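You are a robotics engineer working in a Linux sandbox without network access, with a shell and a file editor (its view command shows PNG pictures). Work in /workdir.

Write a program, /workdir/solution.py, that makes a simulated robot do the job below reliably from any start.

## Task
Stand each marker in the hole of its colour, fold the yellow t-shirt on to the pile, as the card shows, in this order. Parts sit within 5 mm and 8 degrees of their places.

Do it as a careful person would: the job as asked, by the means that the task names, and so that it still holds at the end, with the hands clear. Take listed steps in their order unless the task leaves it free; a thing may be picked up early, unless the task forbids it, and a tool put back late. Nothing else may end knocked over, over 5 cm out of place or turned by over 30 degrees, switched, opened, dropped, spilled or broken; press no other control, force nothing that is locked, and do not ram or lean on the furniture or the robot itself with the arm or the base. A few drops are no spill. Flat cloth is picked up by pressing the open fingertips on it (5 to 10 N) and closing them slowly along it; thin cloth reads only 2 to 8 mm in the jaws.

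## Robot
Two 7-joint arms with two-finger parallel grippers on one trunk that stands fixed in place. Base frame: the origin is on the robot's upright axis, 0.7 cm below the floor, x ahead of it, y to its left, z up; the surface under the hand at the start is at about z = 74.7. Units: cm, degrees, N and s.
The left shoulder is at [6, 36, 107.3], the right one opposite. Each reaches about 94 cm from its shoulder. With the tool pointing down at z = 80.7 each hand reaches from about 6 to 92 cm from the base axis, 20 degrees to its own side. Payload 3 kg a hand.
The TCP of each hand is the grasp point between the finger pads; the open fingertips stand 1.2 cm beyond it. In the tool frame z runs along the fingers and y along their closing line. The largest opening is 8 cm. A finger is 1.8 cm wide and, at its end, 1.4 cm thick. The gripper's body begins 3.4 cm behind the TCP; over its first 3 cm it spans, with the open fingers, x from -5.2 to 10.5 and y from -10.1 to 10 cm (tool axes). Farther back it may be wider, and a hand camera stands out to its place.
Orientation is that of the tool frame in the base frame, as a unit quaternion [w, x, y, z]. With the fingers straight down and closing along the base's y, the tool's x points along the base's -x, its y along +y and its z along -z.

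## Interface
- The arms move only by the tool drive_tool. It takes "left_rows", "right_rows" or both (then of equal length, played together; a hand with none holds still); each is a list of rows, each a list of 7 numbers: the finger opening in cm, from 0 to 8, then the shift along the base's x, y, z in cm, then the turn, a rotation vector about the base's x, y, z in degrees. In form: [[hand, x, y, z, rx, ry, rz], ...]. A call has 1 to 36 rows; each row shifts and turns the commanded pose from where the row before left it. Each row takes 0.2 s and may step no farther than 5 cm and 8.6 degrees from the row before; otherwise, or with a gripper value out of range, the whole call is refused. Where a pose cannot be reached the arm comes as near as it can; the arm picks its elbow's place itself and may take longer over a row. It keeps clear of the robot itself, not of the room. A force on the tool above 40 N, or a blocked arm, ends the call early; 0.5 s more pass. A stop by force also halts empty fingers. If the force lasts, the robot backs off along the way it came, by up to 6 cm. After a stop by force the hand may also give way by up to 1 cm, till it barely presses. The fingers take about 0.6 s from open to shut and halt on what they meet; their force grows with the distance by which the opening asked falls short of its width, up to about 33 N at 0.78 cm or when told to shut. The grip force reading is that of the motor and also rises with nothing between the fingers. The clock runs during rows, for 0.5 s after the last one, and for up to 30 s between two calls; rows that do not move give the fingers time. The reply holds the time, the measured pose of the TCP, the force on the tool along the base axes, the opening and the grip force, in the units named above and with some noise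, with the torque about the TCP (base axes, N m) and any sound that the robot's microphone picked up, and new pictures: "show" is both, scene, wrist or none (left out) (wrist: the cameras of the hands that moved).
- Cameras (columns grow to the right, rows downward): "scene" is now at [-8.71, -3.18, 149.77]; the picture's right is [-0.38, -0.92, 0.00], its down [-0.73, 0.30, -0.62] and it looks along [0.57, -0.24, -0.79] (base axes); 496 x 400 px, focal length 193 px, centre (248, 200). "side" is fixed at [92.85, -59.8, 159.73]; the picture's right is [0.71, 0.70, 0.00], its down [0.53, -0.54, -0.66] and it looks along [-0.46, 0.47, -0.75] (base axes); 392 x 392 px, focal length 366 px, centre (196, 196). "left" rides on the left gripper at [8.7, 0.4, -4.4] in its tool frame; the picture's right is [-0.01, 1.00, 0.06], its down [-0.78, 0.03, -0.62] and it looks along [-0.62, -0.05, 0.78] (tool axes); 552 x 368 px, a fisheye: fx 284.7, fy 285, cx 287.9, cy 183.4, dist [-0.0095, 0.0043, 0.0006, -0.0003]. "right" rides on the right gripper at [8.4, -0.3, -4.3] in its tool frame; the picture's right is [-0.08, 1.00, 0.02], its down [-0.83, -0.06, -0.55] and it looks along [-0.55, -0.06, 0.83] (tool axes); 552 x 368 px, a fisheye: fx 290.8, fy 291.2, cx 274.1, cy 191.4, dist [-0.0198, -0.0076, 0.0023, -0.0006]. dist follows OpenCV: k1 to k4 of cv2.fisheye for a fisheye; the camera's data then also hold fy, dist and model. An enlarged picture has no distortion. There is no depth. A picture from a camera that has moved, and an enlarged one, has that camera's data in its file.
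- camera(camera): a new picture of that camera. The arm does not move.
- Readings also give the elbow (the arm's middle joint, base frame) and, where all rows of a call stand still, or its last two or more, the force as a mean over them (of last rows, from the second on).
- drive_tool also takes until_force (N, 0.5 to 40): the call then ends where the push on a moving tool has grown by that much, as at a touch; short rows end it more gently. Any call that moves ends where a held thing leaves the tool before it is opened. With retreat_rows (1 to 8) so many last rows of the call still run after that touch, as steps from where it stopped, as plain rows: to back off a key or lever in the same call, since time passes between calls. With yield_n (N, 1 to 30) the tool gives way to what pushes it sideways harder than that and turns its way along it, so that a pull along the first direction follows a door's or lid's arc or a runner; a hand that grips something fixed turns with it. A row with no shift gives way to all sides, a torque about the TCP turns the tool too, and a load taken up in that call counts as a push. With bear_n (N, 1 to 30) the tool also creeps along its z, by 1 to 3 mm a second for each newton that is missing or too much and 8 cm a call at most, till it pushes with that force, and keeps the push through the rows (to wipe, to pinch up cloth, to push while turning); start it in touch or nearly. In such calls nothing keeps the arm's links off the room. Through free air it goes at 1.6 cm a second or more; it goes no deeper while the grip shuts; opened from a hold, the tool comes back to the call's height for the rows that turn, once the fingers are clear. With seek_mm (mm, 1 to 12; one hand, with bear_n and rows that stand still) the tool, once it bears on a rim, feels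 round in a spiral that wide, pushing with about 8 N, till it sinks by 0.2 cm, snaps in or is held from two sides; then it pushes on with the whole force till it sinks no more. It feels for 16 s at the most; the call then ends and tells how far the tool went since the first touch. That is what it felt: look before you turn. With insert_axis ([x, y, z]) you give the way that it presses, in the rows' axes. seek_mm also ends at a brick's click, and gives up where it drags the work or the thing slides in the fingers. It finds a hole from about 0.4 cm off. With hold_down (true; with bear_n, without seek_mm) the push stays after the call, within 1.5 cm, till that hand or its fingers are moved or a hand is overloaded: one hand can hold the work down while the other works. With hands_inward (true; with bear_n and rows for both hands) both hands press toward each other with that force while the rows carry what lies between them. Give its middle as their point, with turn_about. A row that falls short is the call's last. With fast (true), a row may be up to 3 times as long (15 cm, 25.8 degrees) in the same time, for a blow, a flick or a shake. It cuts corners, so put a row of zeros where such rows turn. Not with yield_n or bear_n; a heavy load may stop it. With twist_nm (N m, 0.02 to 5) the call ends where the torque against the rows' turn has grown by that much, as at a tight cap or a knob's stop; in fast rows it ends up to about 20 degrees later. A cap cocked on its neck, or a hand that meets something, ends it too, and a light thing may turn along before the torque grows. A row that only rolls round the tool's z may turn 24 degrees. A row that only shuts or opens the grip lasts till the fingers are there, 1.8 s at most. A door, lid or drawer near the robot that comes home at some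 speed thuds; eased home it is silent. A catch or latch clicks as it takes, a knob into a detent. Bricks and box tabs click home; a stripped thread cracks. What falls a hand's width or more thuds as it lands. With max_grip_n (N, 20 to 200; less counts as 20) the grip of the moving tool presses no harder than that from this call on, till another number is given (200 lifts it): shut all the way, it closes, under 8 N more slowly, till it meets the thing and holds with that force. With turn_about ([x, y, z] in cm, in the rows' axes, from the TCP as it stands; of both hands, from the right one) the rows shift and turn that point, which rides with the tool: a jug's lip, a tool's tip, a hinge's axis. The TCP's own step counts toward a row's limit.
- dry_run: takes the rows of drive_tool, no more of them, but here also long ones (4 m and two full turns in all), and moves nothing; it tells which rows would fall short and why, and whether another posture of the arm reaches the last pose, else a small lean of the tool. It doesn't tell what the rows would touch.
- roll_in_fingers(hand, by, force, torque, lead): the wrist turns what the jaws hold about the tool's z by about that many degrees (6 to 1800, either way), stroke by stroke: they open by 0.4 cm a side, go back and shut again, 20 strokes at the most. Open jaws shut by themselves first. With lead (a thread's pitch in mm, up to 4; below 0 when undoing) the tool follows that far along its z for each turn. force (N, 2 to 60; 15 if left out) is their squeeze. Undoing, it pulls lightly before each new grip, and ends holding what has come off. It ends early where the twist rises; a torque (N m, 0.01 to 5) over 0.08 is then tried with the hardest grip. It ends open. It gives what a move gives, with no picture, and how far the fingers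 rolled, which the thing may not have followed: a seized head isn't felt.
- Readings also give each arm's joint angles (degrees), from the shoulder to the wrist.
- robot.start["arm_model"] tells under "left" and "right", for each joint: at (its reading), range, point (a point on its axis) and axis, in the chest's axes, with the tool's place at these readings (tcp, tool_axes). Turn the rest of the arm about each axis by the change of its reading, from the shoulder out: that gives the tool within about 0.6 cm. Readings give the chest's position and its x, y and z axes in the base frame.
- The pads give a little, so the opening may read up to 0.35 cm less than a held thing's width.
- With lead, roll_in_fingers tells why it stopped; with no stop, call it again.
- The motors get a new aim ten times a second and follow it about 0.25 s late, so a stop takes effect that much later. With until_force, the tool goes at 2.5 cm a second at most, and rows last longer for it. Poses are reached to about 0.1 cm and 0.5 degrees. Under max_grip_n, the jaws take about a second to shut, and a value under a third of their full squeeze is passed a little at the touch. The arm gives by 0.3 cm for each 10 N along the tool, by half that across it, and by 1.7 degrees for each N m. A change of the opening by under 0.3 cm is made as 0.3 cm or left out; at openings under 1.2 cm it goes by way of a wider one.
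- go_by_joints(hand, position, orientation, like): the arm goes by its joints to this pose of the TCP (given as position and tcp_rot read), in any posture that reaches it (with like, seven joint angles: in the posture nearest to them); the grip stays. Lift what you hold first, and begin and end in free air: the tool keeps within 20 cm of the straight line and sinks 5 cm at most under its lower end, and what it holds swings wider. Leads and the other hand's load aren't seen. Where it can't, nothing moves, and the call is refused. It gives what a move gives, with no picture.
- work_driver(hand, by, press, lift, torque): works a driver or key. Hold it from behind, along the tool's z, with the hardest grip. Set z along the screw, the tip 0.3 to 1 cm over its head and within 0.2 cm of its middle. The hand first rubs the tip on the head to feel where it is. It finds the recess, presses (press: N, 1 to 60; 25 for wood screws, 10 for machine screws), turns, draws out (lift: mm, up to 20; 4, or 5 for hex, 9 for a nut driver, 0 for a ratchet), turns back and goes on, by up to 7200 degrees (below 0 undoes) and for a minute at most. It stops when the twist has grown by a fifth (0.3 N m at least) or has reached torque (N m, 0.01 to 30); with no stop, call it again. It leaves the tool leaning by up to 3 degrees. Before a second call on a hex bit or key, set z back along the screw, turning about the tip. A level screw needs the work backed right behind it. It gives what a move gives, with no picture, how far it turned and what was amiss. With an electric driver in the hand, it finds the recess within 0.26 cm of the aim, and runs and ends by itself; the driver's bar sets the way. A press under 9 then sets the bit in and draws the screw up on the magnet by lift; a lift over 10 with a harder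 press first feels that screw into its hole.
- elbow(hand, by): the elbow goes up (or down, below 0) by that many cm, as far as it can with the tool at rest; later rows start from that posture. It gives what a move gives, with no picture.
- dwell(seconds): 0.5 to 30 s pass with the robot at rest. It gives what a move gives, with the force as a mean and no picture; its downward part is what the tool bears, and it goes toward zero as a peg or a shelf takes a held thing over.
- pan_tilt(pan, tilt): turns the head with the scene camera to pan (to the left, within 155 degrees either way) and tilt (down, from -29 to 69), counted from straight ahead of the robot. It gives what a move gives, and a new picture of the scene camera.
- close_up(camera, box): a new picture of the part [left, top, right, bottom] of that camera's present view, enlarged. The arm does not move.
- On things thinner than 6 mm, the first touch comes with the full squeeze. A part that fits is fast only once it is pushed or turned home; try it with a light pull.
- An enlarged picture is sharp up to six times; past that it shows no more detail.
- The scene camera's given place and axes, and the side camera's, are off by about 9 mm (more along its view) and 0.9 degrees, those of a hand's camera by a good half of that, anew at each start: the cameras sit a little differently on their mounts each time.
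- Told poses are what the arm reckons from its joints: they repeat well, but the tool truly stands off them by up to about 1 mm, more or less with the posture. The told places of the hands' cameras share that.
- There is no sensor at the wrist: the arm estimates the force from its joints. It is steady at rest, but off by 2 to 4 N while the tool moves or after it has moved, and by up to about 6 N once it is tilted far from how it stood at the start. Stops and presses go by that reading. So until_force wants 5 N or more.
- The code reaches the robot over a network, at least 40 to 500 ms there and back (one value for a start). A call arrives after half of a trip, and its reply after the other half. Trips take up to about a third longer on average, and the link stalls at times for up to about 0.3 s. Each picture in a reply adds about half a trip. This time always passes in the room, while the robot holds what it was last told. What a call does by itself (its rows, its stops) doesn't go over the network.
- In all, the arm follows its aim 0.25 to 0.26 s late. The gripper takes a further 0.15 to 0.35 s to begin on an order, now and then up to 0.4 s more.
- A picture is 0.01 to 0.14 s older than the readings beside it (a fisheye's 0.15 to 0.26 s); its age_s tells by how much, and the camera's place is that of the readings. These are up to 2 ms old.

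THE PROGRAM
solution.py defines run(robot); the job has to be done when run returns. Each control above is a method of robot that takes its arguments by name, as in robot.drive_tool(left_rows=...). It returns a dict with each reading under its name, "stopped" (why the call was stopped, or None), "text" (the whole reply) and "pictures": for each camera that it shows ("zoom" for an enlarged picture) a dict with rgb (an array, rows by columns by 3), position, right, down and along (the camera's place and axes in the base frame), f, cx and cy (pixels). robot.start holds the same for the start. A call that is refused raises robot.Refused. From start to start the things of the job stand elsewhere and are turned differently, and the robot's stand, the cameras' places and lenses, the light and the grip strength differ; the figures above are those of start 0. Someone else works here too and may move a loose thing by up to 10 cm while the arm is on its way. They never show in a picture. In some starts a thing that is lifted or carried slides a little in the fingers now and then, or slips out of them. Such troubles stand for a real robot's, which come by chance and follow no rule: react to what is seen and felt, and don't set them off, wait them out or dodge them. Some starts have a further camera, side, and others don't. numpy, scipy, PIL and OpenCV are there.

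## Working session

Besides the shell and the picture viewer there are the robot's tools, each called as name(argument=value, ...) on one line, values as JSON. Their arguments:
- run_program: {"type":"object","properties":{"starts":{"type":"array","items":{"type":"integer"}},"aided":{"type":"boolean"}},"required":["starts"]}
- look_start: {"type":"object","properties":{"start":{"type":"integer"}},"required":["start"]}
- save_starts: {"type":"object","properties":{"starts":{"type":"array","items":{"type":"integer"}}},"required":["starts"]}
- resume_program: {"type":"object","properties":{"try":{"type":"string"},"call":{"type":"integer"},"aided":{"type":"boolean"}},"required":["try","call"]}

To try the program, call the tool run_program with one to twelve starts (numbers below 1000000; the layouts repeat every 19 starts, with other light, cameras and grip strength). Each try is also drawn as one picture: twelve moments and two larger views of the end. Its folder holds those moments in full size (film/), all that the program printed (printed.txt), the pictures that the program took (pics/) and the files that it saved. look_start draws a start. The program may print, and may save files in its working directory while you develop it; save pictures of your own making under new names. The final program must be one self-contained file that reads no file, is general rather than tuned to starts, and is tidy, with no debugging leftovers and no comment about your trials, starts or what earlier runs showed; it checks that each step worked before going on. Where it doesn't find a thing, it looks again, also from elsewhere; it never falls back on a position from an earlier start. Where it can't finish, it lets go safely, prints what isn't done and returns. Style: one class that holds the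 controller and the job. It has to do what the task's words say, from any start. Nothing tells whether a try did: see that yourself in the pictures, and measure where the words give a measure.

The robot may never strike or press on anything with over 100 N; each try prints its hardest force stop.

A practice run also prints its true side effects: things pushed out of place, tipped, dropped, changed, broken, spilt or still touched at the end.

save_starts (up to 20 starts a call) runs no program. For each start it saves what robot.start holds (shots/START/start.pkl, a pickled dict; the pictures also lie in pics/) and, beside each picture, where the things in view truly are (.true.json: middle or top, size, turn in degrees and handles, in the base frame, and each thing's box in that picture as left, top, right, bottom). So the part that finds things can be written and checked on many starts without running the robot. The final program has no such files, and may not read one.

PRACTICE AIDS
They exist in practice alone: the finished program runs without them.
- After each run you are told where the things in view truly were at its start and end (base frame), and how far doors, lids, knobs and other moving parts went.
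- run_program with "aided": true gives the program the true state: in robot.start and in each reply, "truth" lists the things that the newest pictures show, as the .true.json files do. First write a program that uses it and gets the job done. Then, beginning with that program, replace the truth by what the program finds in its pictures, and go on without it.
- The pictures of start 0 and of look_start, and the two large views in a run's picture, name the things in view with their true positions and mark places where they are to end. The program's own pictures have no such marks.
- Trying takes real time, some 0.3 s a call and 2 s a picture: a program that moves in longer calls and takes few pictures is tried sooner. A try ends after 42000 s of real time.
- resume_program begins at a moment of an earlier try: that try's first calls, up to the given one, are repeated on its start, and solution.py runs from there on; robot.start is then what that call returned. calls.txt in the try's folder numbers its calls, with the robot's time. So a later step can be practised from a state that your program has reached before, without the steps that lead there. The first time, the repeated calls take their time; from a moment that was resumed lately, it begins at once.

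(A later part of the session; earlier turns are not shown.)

```bash
cd /workdir && cat src/p2.py
```

```text
class Job:
    """The controller and the job."""

    def __init__(self, robot):
        self.robot = robot
        self.now = dict(robot.start)
        self.aim = {h: pose(np.zeros(3), grip=self.gap(h)) for h in HANDS}
        for hand in HANDS:
            self.aim[hand] = self.measured(hand)
        self.gains = {name: white_gains(cam["rgb"]) for name, cam in robot.start["pictures"].items()}
        self.mount = {}
        self.table = 74.2
        self.tones = self.dropped_at = self.pile_home = None
        self.misses = 0
        self.chance = np.random.default_rng(0)

    # -------------------------------------------------------------- moving

    def gap(self, hand):
        return float(np.clip(self.now[hand + "_finger_gap"], 0, 8))

    def measured(self, hand):
        w, x, y, z = self.now[hand + "_tcp_rot"]
        turn = Rotation.from_quat([x, y, z, w]).as_matrix() * [-1, 1, -1]
        yaw, tilt, roll = Rotation.from_matrix(turn).as_euler("ZYX", degrees=True)
        aim = self.aim[hand]
        return pose(self.now[hand + "_position"], near(yaw, aim[3]), tilt, roll, aim[6])

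    def changed(self, hand, shift=(0, 0, 0), **parts):
        """The hand's present aim, shifted and with some of its parts replaced."""
        new = self.aim[hand].copy()
        new[:3] += shift
        for name, value in parts.items():
            new[("x", "y", "z", "yaw", "tilt", "roll", "grip").index(name)] = value
        return new

    def move(self, ways, step=4.8, rest=0, skips=4, **options):
        """Drives one hand or both through lists of poses, in step with each other.

        step is the longest shift in a row: one number, or one for each pose.
        Rows that are out of reach on the way are skipped, a few times at most.
        Returns whether the hands came to the last poses.
        """
        ways = {h: np.atleast_2d(w) for h, w in ways.items()}
        track = {h: [self.aim[h]] for h in ways}
        legs = len(next(iter(ways.values())))
        for i, longest in enumerate(np.broadcast_to(step, legs)):
            change = {h: ways[h][i] - track[h][-1] for h in ways}
            count = max(max(norm(c[:3]) / longest, abs(c[6]) / longest / 1.5,
                            np.hypot(abs(c[3]) + abs(c[5]), c[4]) / 8) for c in change.values())
            for hand in ways:
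                rows = max(1, int(np.ceil(count - 1e-6)))
                track[hand] += list(np.linspace(track[hand][-1], ways[hand][i], rows + 1)[1:])
        track = {h: np.array(t + t[-1:] * rest) for h, t in track.items()}
        rows = {}
        for hand in ways:
            part = track[hand][:37]
            turns = Rotation.from_euler("ZYX", part[:, 3:6], degrees=True)
            rows[hand + "_rows"] = np.column_stack([
                np.clip(part[1:, 6], 0, 8), np.diff(part[:, :3], axis=0),
                (turns[1:] * turns[:-1].inv()).as_rotvec(degrees=True)]).tolist()
        self.now.update(self.robot.drive_tool(**rows, **options))
        self.aim.update({h: t[:37][-1].copy() for h, t in track.items()})
        stopped, pressing = bool(self.now["stopped"]), "bear_n" in options
        arrived = all(self.is_at(h, self.aim[h]) for h in ways)
        if stopped or pressing or not arrived:
            self.aim.update({h: self.measured(h) for h in ways})
        onward = 37
        if not (arrived or pressing):
            onward = 3 + int(sum(norm((t[:37] - self.measured(h))[:, :6]) for h, t in track.items()).argmin())
            skips -= 1
            if skips >= 0 and "the other arm" in self.now["text"]:
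                self.raise_elbows()
        if not stopped and skips >= 0 and len(next(iter(track.values()))) > onward:
            return self.move({h: t[onward:] for h, t in track.items()}, np.max(step), 0, skips, **options)
        return not stopped and (arrived or pressing)

    def raise_elbows(self):
        for hand in HANDS:
            if abs(self.now[hand + "_joint angles"][2]) > 15:
                with suppress(self.robot.Refused):
                    self.now.update(self.robot.elbow(hand=hand, by=15))

    def is_at(self, hand, goal):
        off = self.measured(hand) - goal
        return norm(off[:3]) < 1.0 and np.abs(off[3:6]).max() < 5

    def trim(self, goals, within=0.12):
        """Removes what is left between the measured poses and the goals."""
        for _ in range(3):
            off = {h: g - self.measured(h) for h, g in goals.items()}
            if all(norm(o[:3]) < within and np.abs(o[3:6]).max() < 1.2 for o in off.values()):
                break
            if any(norm(o[:3]) > 4 for o in off.values()):
                return False
            for hand in goals:
                self.aim[hand] = self.measured(hand)
            if not self.move(goals, step=2, rest=1):
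                return False
        return all(norm((g - self.measured(h))[:3]) < 3 * within for h, g in goals.items())

    def travel(self, goals, clear=17.0, **options):
        """Goes to the goals by way of a height at which nothing stands."""
        ways = {}
        for hand, goal in goals.items():
            up, over = self.aim[hand].copy(), np.array(goal)
            up[2], over[2] = (max(z, self.table + clear) for z in (up[2], over[2]))
            ways[hand] = [up, over, goal + pose(min(3.2, over[2] - goal[2]) * UP), goal]
        return self.move(ways, step=(4.8, 4.8, 3.5, 0.8), **options)

    def parked(self, hand):
        return pose([30, 48 * SIDE[hand], 120], grip=8)

    def lift(self, hand):
        return self.aim[hand][2] > self.table + 16 or self.move(
            {hand: reaching(hand, self.changed(hand, z=self.table + 20))}, skips=1)

    def park(self, *hands):
        """Takes hands out of the head camera's sight; one that is hemmed in goes last."""
        goals = {h: self.parked(h) for h in hands or HANDS}
        goals = {h: g for h, g in goals.items() if norm(g - self.aim[h]) > 1}
        if goals:
            self.travel(goals, skips=0)
        hemmed_in = [h for h in goals if not self.lift(h)]
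        for hand in sorted(goals, key=hemmed_in.count):
            self.lift(hand)
            twist = (np.abs(self.now[hand + "_joint angles"])[[0, 2, 4]] * [1, 3, 1]).max()
            if (twist > 45 or not self.is_at(hand, goals[hand])) and not self.unwind(hand, goals[hand]):
                self.travel({hand: goals[hand]})

    def unwind(self, hand, goal):
        """Goes to a pose in free air by the joints, into a posture with the elbow up."""
        x, y, z, w = Rotation.from_matrix(tool_axes(goal[3:6])).as_quat()
        wrist = goal[:3] - 20 * tool_axes(goal[3:6])[:, 2]
        swing = -SIDE[hand] * bearing(wrist[:2] - [6, 36 * SIDE[hand]])
        spin = swing + SIDE[hand] * goal[3]
        bend = goal[4] * np.sin(np.radians(spin))
        easy = [swing, 10, 0, 115, float(bend), 70, float(np.clip(spin - 0.4 * bend, -200, 110))]
        try:
            self.now.update(self.robot.go_by_joints(
                hand=hand, position=goal[:3].tolist(), orientation=[w, x, y, z], like=easy))
        except self.robot.Refused:
            return False
        self.aim[hand][:6] = goal[:6]
        self.aim[hand] = self.measured(hand)
        return self.is_at(hand, goal)

    # ------------------------------------------------------------- looking

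    def corrected(self, name, cam):
        """A picture of that camera, freed of the camera's cast and mounting error."""
        return dict(remounted(cam, self.mount[name]), rgb=np.clip(cam["rgb"] * self.gains[name], 0, 255).astype(np.uint8))

    def hand_picture(self, hand):
        return self.corrected(hand, self.robot.camera(camera=hand)["pictures"][hand])

    def head_picture(self, points):
        """An enlarged picture of the head camera that holds all these points."""
        size = np.array(self.head["rgb"].shape[1::-1], float)
        pixels = project(remounted(self.head, self.mount["scene"]), np.reshape(points, (-1, 3)))
        low, high = pixels.min(0), pixels.max(0)
        half = size / 2 * np.clip(((high - low) / size).max(), 1 / 7, 1)
        middle = np.clip((low + high) / 2, half, size - half)
        box = np.round([*(middle - half), *(middle + half)]).astype(int).tolist()
        return self.corrected("scene", self.robot.close_up(camera="scene", box=box)["pictures"]["zoom"])

    def head_picture_of(self, centre, half):
        return self.head_picture(centre + half * at(np.vstack([np.eye(2), -np.eye(2)]), 0))

    def viewpoint(self, target, distance, yaw, tilt):
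        """The pose from which a hand's camera sees the target clear of the fingers."""
        sight = np.array([-np.sin(np.radians(27)), 0, np.cos(np.radians(27))])
        point = target - tool_axes([yaw, tilt, 0]) @ (HAND_CAMERA + distance * sight)
        return pose(point, yaw, tilt, grip=8)

    def find_boards(self):
        """Rough places of the pile and of the markers' board."""
        for pan, tilt in ((0, 48), (-20, 52), (20, 52), (0, 38)):
            self.head = self.robot.pan_tilt(pan=pan, tilt=tilt)["pictures"]["scene"]
            grid = level_plane((55, 0), self.table + 2, (30, 85), 0.4)
            r, g, b = log_colours(sample(self.corrected("scene", self.head), grid), 0.5)
            blue = blobs(pile_mask(r, g, b, 98.5), 500)
            if not blue:
                continue
            pile = grid[ndimage.binary_fill_holes(blue[0])].mean(0)
            score = (norm(grid - pile) > 40).astype(float)
            for tint, share, size, power in ((np.minimum(g - r, g - b), 99.9, 70, 0.3),
                                             (np.minimum(b - r, 2 * (b - g)), 99.9, 70, 0.3), (b - g, 96, 45, 1.0)):
                tint = tint - ndimage.median_filter(tint[::4, ::4], 31).repeat(4, 0).repeat(4, 1)[:len(r), :r.shape[1]]
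                mask = tint > np.percentile(tint[norm(grid - pile) > 25], share)
                score *= ndimage.uniform_filter(mask.astype(float), size).clip(0) ** power
            if score.max() > 0.005:
                score = ndimage.gaussian_filter(score, 5)
                return pile[:2], grid.reshape(-1, 3)[score.argmax(), :2] + [3, 0]
        raise RuntimeError("the pile and the markers' board are not to be seen")

    def survey(self):
        """Looks at both boards from several sides, to learn how the cameras sit."""
        self.park()
        self.mount = {name: np.zeros(6) for name in HANDS + ("scene",)}
        self.pile_spot, self.board_spot = self.find_boards()
        spots = {"left": at(self.pile_spot, self.table + 4), "right": at(self.board_spot, self.table + 1)}
        from_head = {h: self.head_picture_of(spots[h], 21) for h in HANDS}
        views = {h: [] for h in HANDS}
        for yaw, tilt in ((0, 32), (-65, 10), (0, -8), (80, -5), (130, 25)):
            goals = {h: self.viewpoint(spots[h], 34, -SIDE[h] * yaw, tilt) for h in HANDS}
            self.move(goals, rest=3)
            for hand in HANDS:
                views[hand].append((hand, self.hand_picture(hand)))
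        groups = [(views[h] + [("scene", from_head[h])], spots[h]) for h in HANDS]
        self.calibrate(groups)
        self.views = {h: [remounted(c, self.mount[h]) for _, c in views[h]] for h in HANDS}
        self.park()
        self.map_table()
        self.feel_table()
        self.find_holes()

    def calibrate(self, groups):
        """Finds the mounting errors with which all pictures agree."""
        names = list(self.mount)
        spread = np.tile([0.01, 0.01, 0.01, 0.5, 0.5, 0.5], 3)
        tracks = [list(track_features([c for _, c in views], level_plane(spot, spot[2], (22, 20), 0.1)))
                  for views, spot in groups]
        if min(seen.shape[1] for _, seen in tracks) < 6:
            raise RuntimeError("the cameras do not show the same things")

        def solve(errors):
            mount = dict(zip(names, (errors * spread).reshape(3, 6)))
            return [triangulate([remounted(c, mount[n]) for n, c in views], *track)
                    for (views, _), track in zip(groups, tracks)]

        def misfit(errors, weights):
            return np.concatenate([(miss * w[:, None]).ravel() / 0.003 for (_, miss), w in zip(solve(errors), weights)] + [errors])

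        errors = np.zeros(18)
        for limit in (0.03, 0.015, 0.008, 0.005, 0.004, 0.004):
            weights = [np.exp(-(norm(miss).max(0) / limit) ** 2) for _, miss in solve(errors)]
            errors = optimize.least_squares(misfit, errors, args=(weights,), max_nfev=4).x
        self.mount = dict(zip(names, (errors * spread).reshape(3, 6)))
        points = solve(errors)[1][0][weights[1] >= min(0.3, np.median(weights[1]))]
        self.table = float(np.percentile(points[:, 2], 12)) - 0.5

    def inland(self, points):
        """How far points lie beyond the table's near edge."""
        return (points[..., :2] - self.table_edge) @ heading(self.table_angle)

    def map_table(self):
        """Maps the bare top of the table, and the room that the shirt has on it."""
        middle = (self.pile_spot + self.board_spot) / 2
        grid = level_plane((55, middle[1] - 15), self.table, (42, 68), 0.4)
        cam = self.head_picture(at([[30, middle[1] + 48], [30, middle[1] - 72], [90, middle[1]],
                                    [16, middle[1]]], self.table))
        image = sample(cam, grid)
        g = log_colours(image)[1]
        yellow, red = yellowness(image)
        between = (np.abs(grid[..., 0] - 57) < 18) & (np.abs(grid[..., 1] - middle[1]) < 24)
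        yellow, red = yellow - np.median(yellow[between]), red - np.median(red[between])

        best = (-np.inf, None, None)
        starts = at(np.column_stack([np.arange(16, 42, 0.3), np.zeros(87)]), 0)[:, None, :2]
        for angle in np.arange(-14, 14.1, 0.5):
            ahead, along = axes(angle)
            lines = starts + np.arange(-24, 28)[:, None] * along
            drop = grid_values(grid, g, lines + 0.8 * ahead) - grid_values(grid, g, lines - 0.8 * ahead)
            drop = np.percentile(drop, 25, axis=1)
            drop *= np.median(grid_values(grid, g, lines + 2 * ahead), axis=1) > np.median(g[between]) - 0.6
            if drop.max() > best[0]:
                best = (drop.max(), angle, starts[drop.argmax(), 0])
        _, self.table_angle, self.table_edge = best
        on_top = self.inland(grid) > 0

        bare = (yellow > -0.17) & (yellow < 0.16) & (np.abs(red) < 0.1)
        self.bare = morph(morph(bare, cv2.MORPH_CLOSE, 1), cv2.MORPH_OPEN, 3) & on_top
        from_board, from_pile = (norm(grid[..., :2] - spot) for spot in (self.board_spot, self.pile_spot))
        self.board, self.tall = np.zeros_like(on_top), np.zeros_like(on_top)
        for board in blobs(morph(yellow < -0.17, cv2.MORPH_OPEN, 2) & on_top & (from_board < 18), 500)[:1]:
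            self.board = hull_of(board)
        strokes = cv2.morphologyEx(log_colours(image, 0.5)[1], cv2.MORPH_BLACKHAT, np.ones((9, 9), np.uint8)) > 0.15
        strokes &= (grid[..., 0] > 72) & (from_board > 22) & (from_pile > 20) & morph(yellow < 0.1, cv2.MORPH_ERODE, 2)
        for text in blobs(morph(morph(strokes, cv2.MORPH_CLOSE, 7), cv2.MORPH_OPEN, 1), 150):
            self.tall |= morph(hull_of(text), cv2.MORPH_DILATE, 4)
        self.map_grid, self.on_top = grid, on_top

    def feel_table(self):
        """Finds the table's height with the fingertips."""
        grid = self.map_grid
        cost = norm(grid[..., :2] - (self.board_spot + [0, -22])) + 100 * (signed_distance(self.bare, 0.4) < 11)
        spot = grid.reshape(-1, 3)[cost.argmin()]
        self.travel({"right": pose(at(spot, self.table + TIP + 1.5), grip=3)}, rest=2)
        self.move({"right": self.changed("right", -4.5 * UP)}, step=0.15, until_force=6)
        if not self.now["stopped"]:
            raise RuntimeError("the table is not where the cameras show it")
        self.move({"right": self.aim["right"]}, rest=6, bear_n=6)
        self.table = self.measured("right")[2] - TIP
        self.park("right")
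```

```bash
cd /workdir && cat src/p4.py
```

```text
    # ------------------------------------------- seeing the pile and the room

    def from_above(self, centre, hand="left", yaw=0, distance=36):
        """A picture that a hand takes straight down on a spot."""
        goal = {hand: reaching(hand, self.viewpoint(at(centre, self.table + 4), distance, yaw, 27))}
        if not self.travel(goal, rest=3):
            self.park()
            self.travel(goal, rest=3)
        cam = self.hand_picture(hand)
        self.park("right")
        return cam

    def pile_in(self, cam, centre):
        """The pile's middle, the way its collar points, its size and how far its board reaches, or None."""
        grid = level_plane(centre, self.table + PILE_HEIGHT - 1, (26, 26), 0.12)
        r, g, b = log_colours(sample(cam, grid))
        parts = blobs(morph(pile_mask(r, g, b, 97), cv2.MORPH_OPEN, 3), 10000)
        if not parts:
            return None
        top = hull_of(parts[0])
        middle, size, angle = cv2.minAreaRect(outline_of(grid, top).astype(np.float32))
        face = hull_of(blobs(top & (r > np.median(r[top]) + 0.4))[0])
        eyes = morph(face, cv2.MORPH_ERODE, 5) & (r < np.median(r[face]) - 0.7)
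        if not eyes.any() or not 15 < min(size) < max(size) < 27:
            return None
        collar = bearing(grid[eyes].mean(0) - grid[face].mean(0))
        angle = near(near(angle + 90 * (size[1] > size[0]), collar, 180), 0)
        wood, rims = np.percentile(((r + g) / 2 - b)[~top], 65), {}
        for turn, half in ((0, max(size) / 2), (90, min(size) / 2), (-90, min(size) / 2)):
            strip = level_plane(middle + (half + 2.3) * heading(angle + turn), self.table + 0.6, (1.7, 6), 0.1, angle + turn)
            rims[turn] = half + 0.6 + 0.1 * (np.median(yellowness(sample(cam, strip))[0], axis=1) < wood - 0.17).sum()
        return SimpleNamespace(middle=np.array(middle), angle=angle, length=max(size), width=min(size), rims=rims)

    def look_at_pile(self):
        """Finds the pile. Its home is where it first stood, or where someone else has put it since."""
        expected, at_home = self.pile_spot, self.pile_home and not self.pile_astray()
        for _ in range(3):
            pile = self.pile_in(self.from_above(self.pile_spot), self.pile_spot)
            if pile is None:
                self.park()
                self.pile_spot = self.find_boards()[0]
                continue
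            centred = norm(pile.middle - self.pile_spot) < 5
            self.pile, self.pile_spot = pile, pile.middle
            if centred:
                if not self.pile_home or at_home and norm(pile.middle - expected) > 4.5:
                    self.pile_home = pile.middle, pile.angle
                return self.map_room()
        raise RuntimeError("the pile is not to be seen")

    def pile_astray(self, by=2.5):
        middle, angle = self.pile_home
        return bool(norm(self.pile.middle - middle) > by or abs(self.pile.angle - angle) > 25)

    def map_room(self):
        """Maps how high things stand on the table, and the room between them."""
        grid = self.map_grid[..., :2]
        along, across = np.moveaxis(np.abs((grid - self.pile.middle) @ axes(self.pile.angle).T), -1, 0)
        pile = (along < self.pile.length / 2) & (across < self.pile.width / 2)
        under_pile = (along < self.pile.length / 2 + 4.5) & (across < self.pile.width / 2 + 1.5)
        row = np.min([norm(grid - point[:2]) for point in np.linspace(*self.row(), 9)], 0)
        card = np.clip(3 * (signed_distance(self.tall, 0.4) + 1), 0, 27)
        self.heights = np.max([0.6 * (self.board | under_pile), (PILE_HEIGHT - 0.3) * pile,
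                               5.2 * (row < 4.2), 14.5 * (row < 2.4), card], 0)
        self.room = signed_distance(self.on_top & (self.heights < 1), 0.4)
        self.flat = signed_distance(self.on_top & (self.heights == 0), 0.4)
        between = (grid[..., 1] < self.pile_spot[1]) & (grid[..., 1] > self.board_spot[1])
        self.middle = grid.reshape(-1, 2)[np.where(between, self.flat - 0.6 * np.abs(grid[..., 0] - 52), 0).argmax()]

    def best_place(self, cloth, pairs, ways):
        """The origin and the way of the frame in which a piece of cloth lies best.

        The points of the cloth have to lie clear of everything, and the pairs of
        points (left, right) have to be easy to pinch for the two hands.
        """
        best = (np.inf, None, None)
        for way in ways:
            origins = level_plane(self.middle - cloth.mean(0) @ axes(way), 0, (15, 15), 1.0)[..., :2]
            points = origins[..., None, :] + cloth @ axes(way)
            cost = (excess(1.5, grid_values(self.map_grid, self.room, points)) ** 2).sum(-1) / 3
            cost += excess(1, grid_values(self.map_grid, self.flat, points)).sum(-1) / 4
            cost += abs(way - np.mean(ways)) / 12 + norm(points.mean(-2) - self.middle) / 10
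            for pair in np.array(pairs) @ axes(way):
                facing, lean = bearing(pair[0] - pair[1]) - 90, lean_apart(norm(pair[0] - pair[1]))
                leeway = ([(0, lean + sway) for sway in (0, -8, 8)] if lean
                          else [(turn, tilt) for turn in (0, -30, 30) for tilt in (0, -15, 24)])
                for hand, own, other in zip(HANDS, pair, pair[::-1]):
                    yaw, hindered = facing - 90 * SIDE[hand], 40 if lean or hand == "left" else 16
                    cost += np.min([self.pinch_cost(hand, origins + own, yaw + turn, tilt, hindered)
                                    + abs(turn) / 8 for turn, tilt in leeway], 0)
                    cost += crowding(hand, origins + own, origins + other, 1 if lean else 0) ** 2 / 4
            cost = ndimage.gaussian_filter(cost, 1.8)
            if cost.min() < best[0]:
                best = (cost.min(), origins.reshape(-1, 2)[cost.argmin()], way)
        return best[1:]

    # ---------------------------------------------------- seeing the shirt

    def shirt_in(self, cam, grid, tones, share=0.5):
        """What a picture shows of the shirt on a grid, given how yellow table and cloth are."""
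        res = norm(grid[0, 1] - grid[0, 0])
        image = sample(cam, grid)
        (yellow, red), bright = yellowness(image), log_colours(image)[0]
        stand = np.min([norm(to_height(cam, grid, h[2] - 2) - h + 2 * UP) for h in self.holes.values()], 0)
        level, inland = tones[0] + share * (tones[1] - tones[0]), self.inland(to_height(cam, grid, self.table))
        mask = (yellow > level) & (red < 0.6 * yellow) & (stand > 5)
        overhang = signed_distance(morph(mask & (inland > 0), cv2.MORPH_OPEN, 6), res) > -5
        mask &= (inland > 0) | (overhang & (bright > np.percentile(bright, 80) - 0.88))
        mask &= (inland > 3.5) | (signed_distance(morph(mask, cv2.MORPH_OPEN, 7), res) > -0.6)
        parts = blobs(morph(morph(mask, cv2.MORPH_OPEN, 2), cv2.MORPH_CLOSE, 2), 60 / res ** 2)
        if not parts:
            return None
        cloth = max(parts, key=lambda part: (yellow[part] - level).sum())
        white = (yellow < min(tones[0] - 0.08, 0.45 * tones[1])) & (bright > np.median(bright[cloth]) - 0.3)
        mask = ndimage.binary_fill_holes(cloth)
        for patch in blobs(morph(white, cv2.MORPH_OPEN, 1) & ~mask, 4 / res ** 2):
            if (patch & hull_of(mask)).sum() > 0.8 * patch.sum():
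                mask = ndimage.binary_fill_holes(mask | morph(patch, cv2.MORPH_DILATE, 2))
        picture = morph(mask & (yellow < 0.5 * tones[1]), cv2.MORPH_OPEN, 2)
        return SimpleNamespace(grid=grid, mask=mask, outline=outline_of(grid, mask), middle=grid[mask].mean(0)[:2],
                               area=mask.sum() * res ** 2, yellow=cloth, picture=picture, face_up=picture.sum() * res ** 2 > 15)

    def tones_in(self, cam, grid):
        """How yellow the table and the shirt look in a picture."""
        image = sample(cam, grid)
        yellow, shown = yellowness(image)[0], morph(image.max(-1) > 25, cv2.MORPH_ERODE, 3)
        bare = grid_values(self.map_grid, self.bare & (self.flat > 2), grid) > 0.5
        wood = np.percentile(yellow[shown & bare & (norm(grid[..., :2] - self.middle) < 38)], 35)
        cloth = np.sort(yellow[shown])[-int(80 / norm(grid[0, 1] - grid[0, 0]) ** 2)]
        return wood, max(np.median(yellow[shown & (yellow >= (wood + cloth) / 2)]), wood + 0.2)

    def look_at_shirt(self, height=0.5):
        """The shirt on the table, with its edges taken to lie at that height."""
        for half in (34, 60):
            grid = level_plane(self.middle, self.table + height, (38, half + 4), 0.2)
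            frame = self.middle + np.array([[-32, 0], [-20, half], [-20, -half], [30, half], [30, -half]])
            cam = self.head_picture(at(frame, self.table))
            self.tones = self.tones or self.tones_in(cam, grid)
            seen = self.shirt_in(cam, grid, self.tones)
            if seen and np.abs(seen.outline - self.middle)[:, 1].max() < half:
                return seen
        raise RuntimeError("the yellow t-shirt is not to be seen")

    def shirt_from_above(self, centre, height, *view):
        cam, grid = self.from_above(centre, *view), level_plane(centre, self.table + height, (28, 36), 0.2)
        seen = self.shirt_in(cam, grid, self.tones_in(cam, grid), 0.58)
        if seen is None:
            raise RuntimeError("the t-shirt is not where it was laid")
        return seen

    def look_at_hanging(self, hands):
        """The cloth that hangs from the hands, seen in the upright plane through them."""
        top = np.mean([self.aim[h][:3] for h in hands], 0)
        grid = plane(top - (28 + TIP) * UP, UP, (0, 1, 0), (28, 20), 0.2)
        seen = self.shirt_in(self.head_picture(grid[::18, ::18]), grid, self.tones)
        if seen is None or not self.holds(hands):
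            raise RuntimeError("the t-shirt slipped out of the fingers")
        seen.length = top[2] - grid[seen.mask][:, 2].min() - 3
        seen.by_hem = seen.yellow[20:35, 60:140].mean() > 0.9 and seen.mask[40:170, 40:160].mean() > 0.96
        seen.face_up = seen.picture[110:210, 60:140].sum() * 0.2 ** 2 > 15
        return seen

    # --------------------------------------------------- handling the cloth

    def cleared(self, goal):
        """The goal, raised till the hand touches nothing."""
        points = goal[:3] + HAND_SHAPE @ tool_axes(goal[3:6]).T
        sunk = self.table + 0.3 + grid_values(self.map_grid, self.heights, points) - points[:, 2]
        return goal + pose(max(sunk.max(), 0) * UP)

    def feasible(self, goals):
        """The goals, leaning and raised as far as the arms need to reach them and to keep clear."""
        for hand, other in zip(goals, reversed(goals)):
            own = goals[hand][:2]
            lean = min(3 * crowding(hand, own, goals[other][:2], 4), 20) * at(unit(own - shoulder(hand)[:2]), 0)
            goals = {h: turned(g, -SIDE[h] * lean) for h, g in goals.items()}
        return {h: self.cleared(reaching(h, g)) for h, g in goals.items()}

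    def pinch_cost(self, hand, points, yaw, tilt, hindered=np.inf):
        """How hard it is for a hand to pinch at these points of the table; things in its way cost hindered at most."""
        points, tool = at(points, self.table + TIP), tool_axes([yaw, tilt, 0])
        shape = points[..., None, :] + HAND_SHAPE @ tool.T
        sunk = (self.table + grid_values(self.map_grid, self.heights, shape) - shape[..., 2]).max(-1)
        stretch, twist = stretch_of(hand, points, tool[:, 2]), np.abs(near(yaw - easy_yaw(hand, points), 0))
        from_other_arm = norm((points - shoulder(hand) * [1, -1, 1])[..., :2])
        return (abs(tilt) / 8 + excess(twist, 100) / 15 + excess(30, stretch) + excess(31, from_other_arm) ** 2 / 3
                + excess(stretch, 68) ** 2 / 2 + np.minimum(20 * excess(sunk, 1.0), hindered))

    def grasp_pose(self, hand, points, yaws, opening, tilts=(0, -10, 12, -20, 24), costs=0.0):
        """The easiest pinch at one of the points, and its cost; the first yaws are preferred."""
        points = np.atleast_2d(points)
        cost = np.array([[self.pinch_cost(hand, points, yaw, tilt) + costs + rank for tilt in tilts]
                         for rank, yaw in enumerate(yaws)])
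        i, k, n = np.unravel_index(cost.argmin(), cost.shape)
        yaw = near(yaws[i], easy_yaw(hand, points[n]))
        return cost.min(), self.cleared(pose(at(points[n], self.table + TIP), yaw, tilts[k], 0, opening)) + pose(0.3 * UP)

    def both_hands(self, points, facing, height, lead=0.0):
        """Poses of both hands side by side, cameras outward, leaning apart if they are close.

        The fingers close along the facing direction and point that way by lead.
        """
        tilt = lean_apart(norm(points["left"] - points["right"]))
        return self.feasible({h: pose(at(points[h], self.table + height), facing - 90 * SIDE[h], tilt, lead * SIDE[h])
                              for h in HANDS})

    def holds(self, hands):
        return all(0.08 < self.gap(h) < 2.5 for h in hands)

    def can_pinch(self, hand, grasp):
        return self.pinch_cost(hand, grasp, *grasp[3:5]) < 20

    def come_to(self, grasps):
        """Sets the fingers down, with no arm's shoulder joint turned round."""
        self.travel(grasps)
        for hand, grasp in grasps.items():
            if abs(self.now[hand + "_joint angles"][0]) > 100:
                above = reaching(hand, self.changed(hand, z=self.table + 30))
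                self.move({hand: above}, skips=0)
                self.unwind(hand, above)
                self.travel({hand: grasp})
        return all(norm((g - self.aim[h])[:2]) < 1 and self.aim[h][2] - g[2] < 2.5 for h, g in grasps.items())

    def pinch(self, grasps):
        """Presses the open fingers on the cloth and shuts them; lets go unless all hold."""
        if not all(self.can_pinch(h, g) for h, g in grasps.items()):
            return False
        if self.come_to(grasps) and self.gather(grasps):
            return True
        self.let_go(grasps)
        return False

    def gather(self, hands):
        """Closes the pressed fingers slowly along the cloth; a hand that stays empty tries once more, wider."""
        openings = {h: self.aim[h][6] for h in hands}
        for again in (False, True):
            if again:
                self.move({h: [self.changed(h, UP), self.changed(h, UP, grip=o), self.changed(h, 0.3 * UP, grip=o)]
                           for h, o in openings.items()}, step=1)
            drop = max(self.aim[h][2] - self.table - TIP - grid_values(self.map_grid, self.heights, [self.aim[h]])[0]
                       for h in openings)
            rest = int(np.clip(3.2 + 3 * drop, 4, 14))
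            ways = {h: [self.aim[h]] * rest + [self.changed(h, grip=grip) for grip in (*np.linspace(o, 1.3, 5)[1:], 0)]
                    for h, o in openings.items()}
            if not self.move(ways, bear_n=7) or max(self.gap(h) for h in ways) > 1.2:
                self.move({h: self.changed(h, grip=0) for h in ways})
            openings = {h: min(o + 1.6, 8) for h, o in openings.items() if not self.holds([h])}
            if not openings:
                return True
        return False

    def carry(self, way, step=3.5):
        """Takes the cloth through a list of poses of one hand or both."""
        arrived = self.move({h: [goals[h] for goals in way] for h in way[0]}, step=step)
        if not self.holds(way[0]):
            raise RuntimeError("the t-shirt slipped out of the fingers")
        if not arrived and max(norm((g - self.aim[h])[:3]) for h, g in way[-1].items()) > 3:
            raise RuntimeError("the hands could not carry the t-shirt all the way")

    def let_go(self, hands, sweep=(0, 0)):
        """Opens the fingers, strokes the pinched cloth flat by a sweep and leaves."""
        self.move({h: [self.changed(h, grip=3.5), self.cleared(reaching(h, self.changed(h, at(sweep, 0.1), grip=3.5))),
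                       reaching(h, self.changed(h, at(sweep, 9), grip=3.5)),
                       reaching(h, self.changed(h, at(sweep, 0), z=max(self.aim[h][2] + 9, self.table + 20), grip=3.5))]
                   for h in hands}, step=(4, 1.5, 3, 4.8), skips=1)
        self.park(*hands)

    def on_line(self, hand, along, height):
        """A pose over the line across the free table that leads to that hand's side."""
        point = self.middle - [3, 0] + max(along, -34 - SIDE[hand] * self.middle[1]) * heading(105 * SIDE[hand])
        return self.feasible({hand: pose(at(point, self.table + height), -90 * SIDE[hand])})

    def hang_from(self, hand, over):
        """Lifts the cloth over a spot till it hangs freely from one hand; returns its length."""
        height = max(self.table + 25, self.aim[hand][2])
        self.carry([{hand: reaching(hand, pose(at(over, height), self.aim[hand][3]))},
                    self.on_line(hand, -6, 55), self.on_line(hand, -10, 55), self.on_line(hand, -11, 55)], step=4.5)
        return float(np.clip(self.look_at_hanging([hand]).length, 22, 48))

    def trail_down(self, hand, length):
        """Lays the hanging cloth out in a line and lets go."""
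        end = min(length / 2 + 3, 20)
        self.carry([self.on_line(hand, end - back, height) for back, height in (
            (length + 9, length + 5), (0.45 * length + 6, 0.8 * length), (4, 0.4 * length), (0, 4))], step=4.5)
        self.dropped_at = [self.aim[hand][:2].copy()]
        self.let_go([hand])

    def put_down(self):
        """Sets down whatever the hands still hold, on the free part of the table."""
        hands = [h for h in HANDS if self.aim[h][6] == 0 and self.holds([h])]
        if len(hands) == 1:
            self.park(HANDS[hands[0] == "left"])
        if hands and max(self.aim[h][2] for h in hands) > self.table + 15:
            shift = at(self.middle - np.mean([self.aim[h][:2] for h in hands], 0), 0)
            self.move({h: [reaching(h, self.changed(h, part * shift, z=self.table + height))
                           for part, height in ((0, 52), (1, 52), (1, 10))] for h in hands})
        if hands:
            self.let_go(hands)
        self.park()

    # ------------------------------------------------------------ spreading

    def tip_grasp(self, hand, seen, tip, opening):
        """A pinch across an end of the cloth that sticks out."""
        cloth = seen.grid[seen.mask][:, :2]
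        outward = bearing(tip - cloth[norm(cloth - tip) < 9].mean(0))
        point = seated(seen.grid, seen.mask & (self.inland(seen.grid) > 0), tip - 1.5 * heading(outward), outward + 90, opening)
        return self.grasp_pose(hand, point, outward + np.array([180, 0, 145, 215, 35, -35, 90, -90]), opening)

    def free_fingers(self):
        """If the shirt is not on the table, it may have caught on a finger: the other hand pulls it off."""
        for hand, other in (HANDS, HANDS[::-1]):
            with suppress(RuntimeError):
                return self.look_at_shirt()
            way = [self.on_line(hand, *spot)[hand] + pose(0 * UP, grip=4) for spot in ((23, 60), (-16, 52), (5, 36), (23, 21))]
            self.move({hand: way})
            with suppress(RuntimeError):
                seen = self.look_at_shirt()
                tip = seen.outline[norm(seen.outline - way[-1][:2]).argmax()]
                self.pinch({other: self.tip_grasp(other, seen, tip, 5)[1]})
            self.move({hand: way[0]}, step=1.5)
            self.put_down()

    def hang_up(self, height):
        """Lifts what both hands hold and turns it across the robot's view."""
        left, right = (self.aim[h][:2] for h in HANDS)
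        middle, width, facing = (left + right) / 2, norm(left - right), near(bearing(left - right) - 90, 0)
        start = self.both_hands(abreast(middle, facing, width), facing, 2)
        way = []
        for part in np.linspace(0.1, 1, 10):
            risen, turned = min(1.0, 1.5 * part), excess(part, 0.2) / 0.8
            turn = facing * (1 - turned)
            goals = self.both_hands(abreast(middle + turned * (self.middle - middle), turn, width), turn, height * risen)
            way.append({h: g + (1 - risen) * (self.aim[h] - start[h]) for h, g in goals.items()})
        self.carry(way, step=4.8)

    def span(self):
        return norm(self.aim["left"][:2] - self.aim["right"][:2])

    def draw_apart(self, width):
        """Widens the hands to that span, or till the cloth is taut."""
        height = self.aim["left"][2] - self.table
        if self.span() < width:
            self.move(self.both_hands(abreast(self.middle, 0, width), 0, height), step=0.35, until_force=5)
            if self.now["stopped"]:
                self.move(self.both_hands(abreast(self.middle, 0, self.span() - 1.2), 0, height))

    def lay_out(self, end, trail, length, facing):
        """Lowers the hanging cloth so that this length of it trails from the hands in the direction trail."""
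        left, right = (self.aim[h][:3] for h in HANDS)
        middle, width, high = (left + right)[:2] / 2, norm(left - right) - 0.6, left[2] - self.table
        first = end + (length + 3) * heading(trail)
        way = [self.both_hands(abreast(middle + part * (first - middle), part * facing, width), part * facing, high)
               for part in np.linspace(0.2, 1, 5)]
        for along, height in ((length + 2, length + 2.5), *np.linspace((length - 5, length - 3), (4, 7), 7), (0, 3)):
            way.append(self.both_hands(abreast(end + along * heading(trail), facing, width), facing, height))
        self.carry(way, step=3.7)
        self.let_go(HANDS)

    def spread_ends(self):
        """Draws the two held ends apart and lays the cloth between them on the table."""
        cloth = np.vstack([np.linspace((along, -half), (along, half), 6) for along, half in ((0, 25), (15, 21), (30, 16))])
        pairs = [(along, half) * TWINS for along, half in ((0, 21), (27, 14), (33, 14))]
        end, trail = self.best_place(cloth, pairs, range(-25, 26, 5))
        self.dropped_at = None
        self.draw_apart(45)
        ends = abreast(end, trail, self.span())
        self.lay_out(end, trail, 31, trail)
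        self.dropped_at = list(ends.values())

    def spread_by_far_ends(self, seen, vagary):
        """Hangs the shirt from an end, chosen with that much chance; its lowest point is then a sleeve or a hem corner."""
        tips = seen.outline[cv2.convexHull(seen.outline.astype(np.float32), returnPoints=False)[:, 0]]
        behind = excess(unit(tips - seen.middle) @ unit(seen.middle - self.head["position"][:2]), 0.2)
        if self.dropped_at is None:
            score = norm(tips - seen.middle) - 12 * behind * (seen.area < 650)
        else:
            score = norm(tips[:, None] - self.dropped_at).min(1)
        score += self.chance.normal(0, vagary, len(tips))
        options = [(*self.tip_grasp(hand, seen, tips[i], 3.6 + min(self.misses, 3)), score[i], hand)
                   for i in np.argsort(-score)[:8] for hand in HANDS]
        _, grasp, _, hand = min(options, key=lambda option: option[0] - option[2])
        least, self.dropped_at = 39 if self.dropped_at is None else 33, None
        if not self.pinch({hand: grasp}):
            return False
        other, across = HANDS[hand == "left"], heading(105 * SIDE[hand])
        length = self.hang_from(hand, seen.middle)
        if length > least:
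            self.carry([self.on_line(hand, along, height)
                        for along, height in ((-16, length + 4), (5, 0.8 * length), (23, 0.48 * length))], step=4.5)
            for opening in (3.6, 5):
                seen = self.look_at_shirt()
                tip = seen.outline[(seen.outline @ across).argmin()]
                if (self.aim[hand][:2] - tip) @ across < 22:
                    break
                if self.pinch({other: self.tip_grasp(other, seen, tip, opening)[1]}):
                    self.hang_up(40)
                    self.spread_ends()
                    return True
            self.carry([self.on_line(hand, 0, length + 4)], step=4.5)
        self.trail_down(hand, length)
        return True

    def spread_by_sleeves(self, seen, cuffs):
        cuffs = sorted(cuffs, key=lambda cuff: -cuff[1])
        grasps = {h: self.tip_grasp(h, seen, cuff, 3.4 + min(self.misses, 2))[1] for h, cuff in zip(HANDS, cuffs)}
        if not self.pinch(grasps):
            return False
        self.hang_up(40)
        self.spread_ends()
        return True

    def paired_grasps(self, points, facing, opening):
        """Pinches of both hands side by side; where they are close they lean apart, and both a little to the freer side."""
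        lean, yaws = lean_apart(norm(points["left"] - points["right"])), {h: facing - 90 * SIDE[h] for h in HANDS}
        if lean:
            choices = [{h: [lean + SIDE[h] * sway] for h in HANDS} for sway in (0, 5, -5, 10, -10)]
        else:
            choices = [{h: [-18] if SIDE[h] * facing > 60 else [0, -10, 12, -20, 24] for h in HANDS}]
        best = min(({h: self.grasp_pose(h, points[h], [yaws[h]], opening, tilts[h]) for h in HANDS} for tilts in choices),
                   key=lambda pair: round(pair["left"][0] + pair["right"][0], 3))
        return {h: pose(g[:3], yaws[h], *g[4:]) for h, (_, g) in best.items()}

    def corner_grasps(self, seen, corners, opening, inset):
        """Pinches of both hands that scoop up an edge near its corners, that far inside it."""
        facing = near(bearing(corners["left"] - corners["right"]) - 90, 0)
        middle, width = (corners["left"] + corners["right"]) / 2, norm(corners["left"] - corners["right"])
        outward = near(facing, bearing(middle - seen.middle), 180)
        points = abreast(middle, facing, max(width - 2 * inset - 0.8, 12.4))
        return self.paired_grasps({h: edge_point(seen.outline, p, outward, inset) for h, p in points.items()}, facing, opening)

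    def folding_place(self):
        """Where to lay the hem, and which way it points: aslant, so that both hands reach a side or an end."""
        cloth = np.vstack([SHIRT, (SHIRT + np.roll(SHIRT, 1, 0)) / 2, box_points((-14, 14), (-8, 8), 9)])
        cloth = cloth * [-1, 0.96] - [20, 0]
        ends = [(along, 6.7) * TWINS for along in (0.5, -20, -37)]
        sides = [[(-1.3, 14.8 * side), (-28, 21.5 * side)] for side in (1, -1)]
        return self.best_place(cloth, ends + sides, range(20, 66, 5))

    def spread_by_hem(self, seen, corners):
        """Lays the shirt face down with its collar toward the robot.

        If it hangs the wrong way round for that, it is laid sideways, so that the hands can change corners.
        Its shoulders touch the table with their back first, so that the sleeves do not curl under.
        """
        more = 0.6 * min(self.misses, 3)
        for _ in range(2):
            grasps = self.corner_grasps(seen, corners, 3.0 + more, 1.1 + more)
            if not self.pinch({h: g if self.can_pinch(h, g) else self.tip_grasp(h, seen, corners[h], 3.4)[1]
                               for h, g in grasps.items()}):
                return False
            self.hang_up(46)
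            self.draw_apart(28.3)
            hanging = self.look_at_hanging(HANDS)
            if not hanging.by_hem:
                self.spread_ends()
                return True
            if not hanging.face_up:
                break
            side = 1 if self.middle[1] > 0 else -1
            hem = np.array([(0, 13.5), (0, -13.5)])
            end, trail = self.best_place(box_points((-2, 34), (-15, 15), 8), [hem, -hem], side * np.arange(80, 101, 5))
            self.lay_out(end, trail, 24, trail)
            seen = self.look_at_shirt()
            corners = end_corners(seen.outline, trail + 180)
        else:
            return True
        self.carry([self.both_hands(abreast(self.middle + [ahead, 0], 0, self.span()), 0, height)
                    for ahead, height in ((9, 44), (4, 39), (-14, 20), (-14, 20), (4, 39), (4, 46))], step=4)
        end, facing = self.folding_place()
        self.lay_out(end, facing + 180, 40, facing)
        return True

    def spread_shirt(self):
        """Unfolds the shirt step by step till it lies ready for folding; returns it and the box of its body."""
        done, self.misses = [], 0
        for _ in range(18):
            seen = self.look_at_shirt()
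            lay, share = fit_lay(seen.outline, folded=False)
            if share > 0.86:
                body = box_around(seen.outline, near(lay[2] + 180, 0), (0.52, 0.92))
                flat = turned_in(seen, body) < 1.1 and abs(collar_offset(seen.outline, body)) < 2.8
                if done[-1:] == ["hem"] and flat and not seen.face_up and 10 < body.angle < 78:
                    return seen, body
                hem, cuffs = ([corner_of(seen.outline, lay, c, side) for side in (-1, 1)] for c in (HEM, CUFF_TOP))
            elif seen.area > 560:
                lay, share = fit_lay(seen.outline, folded=True)
                aslant = 14 < abs(near(lay[4], 0, 180)) < 60
                hem = share > 0.87 and not aslant and corners_in_sight(seen.outline, lay, HEM)
                cuffs = share > 0.86 and corners_in_sight(seen.outline, lay, CUFF_TOP) or likely_cuffs(seen.outline, lay)
            else:
                hem = cuffs = None
            if hem and self.misses < 2 and done[-3:] != ["hem"] * 3:
                step, spread = "hem", partial(self.spread_by_hem, seen, dict(zip(HANDS, sorted(hem, key=lambda c: -c[1]))))
            elif cuffs and abs(cuffs[0] - cuffs[1])[1] > 14 and done[-3:] != ["sleeves"] * 3:
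                step, spread = "sleeves", partial(self.spread_by_sleeves, seen, cuffs)
            else:
                step, spread = "ends", partial(self.spread_by_far_ends, seen, self.misses + np.clip(len(done) - 3, 0.3, 5))
            done.append(step)
            try:
                self.misses = 0 if spread() else self.misses + 1
            except RuntimeError:
                self.put_down()
        raise RuntimeError("the t-shirt could not be spread out")
```

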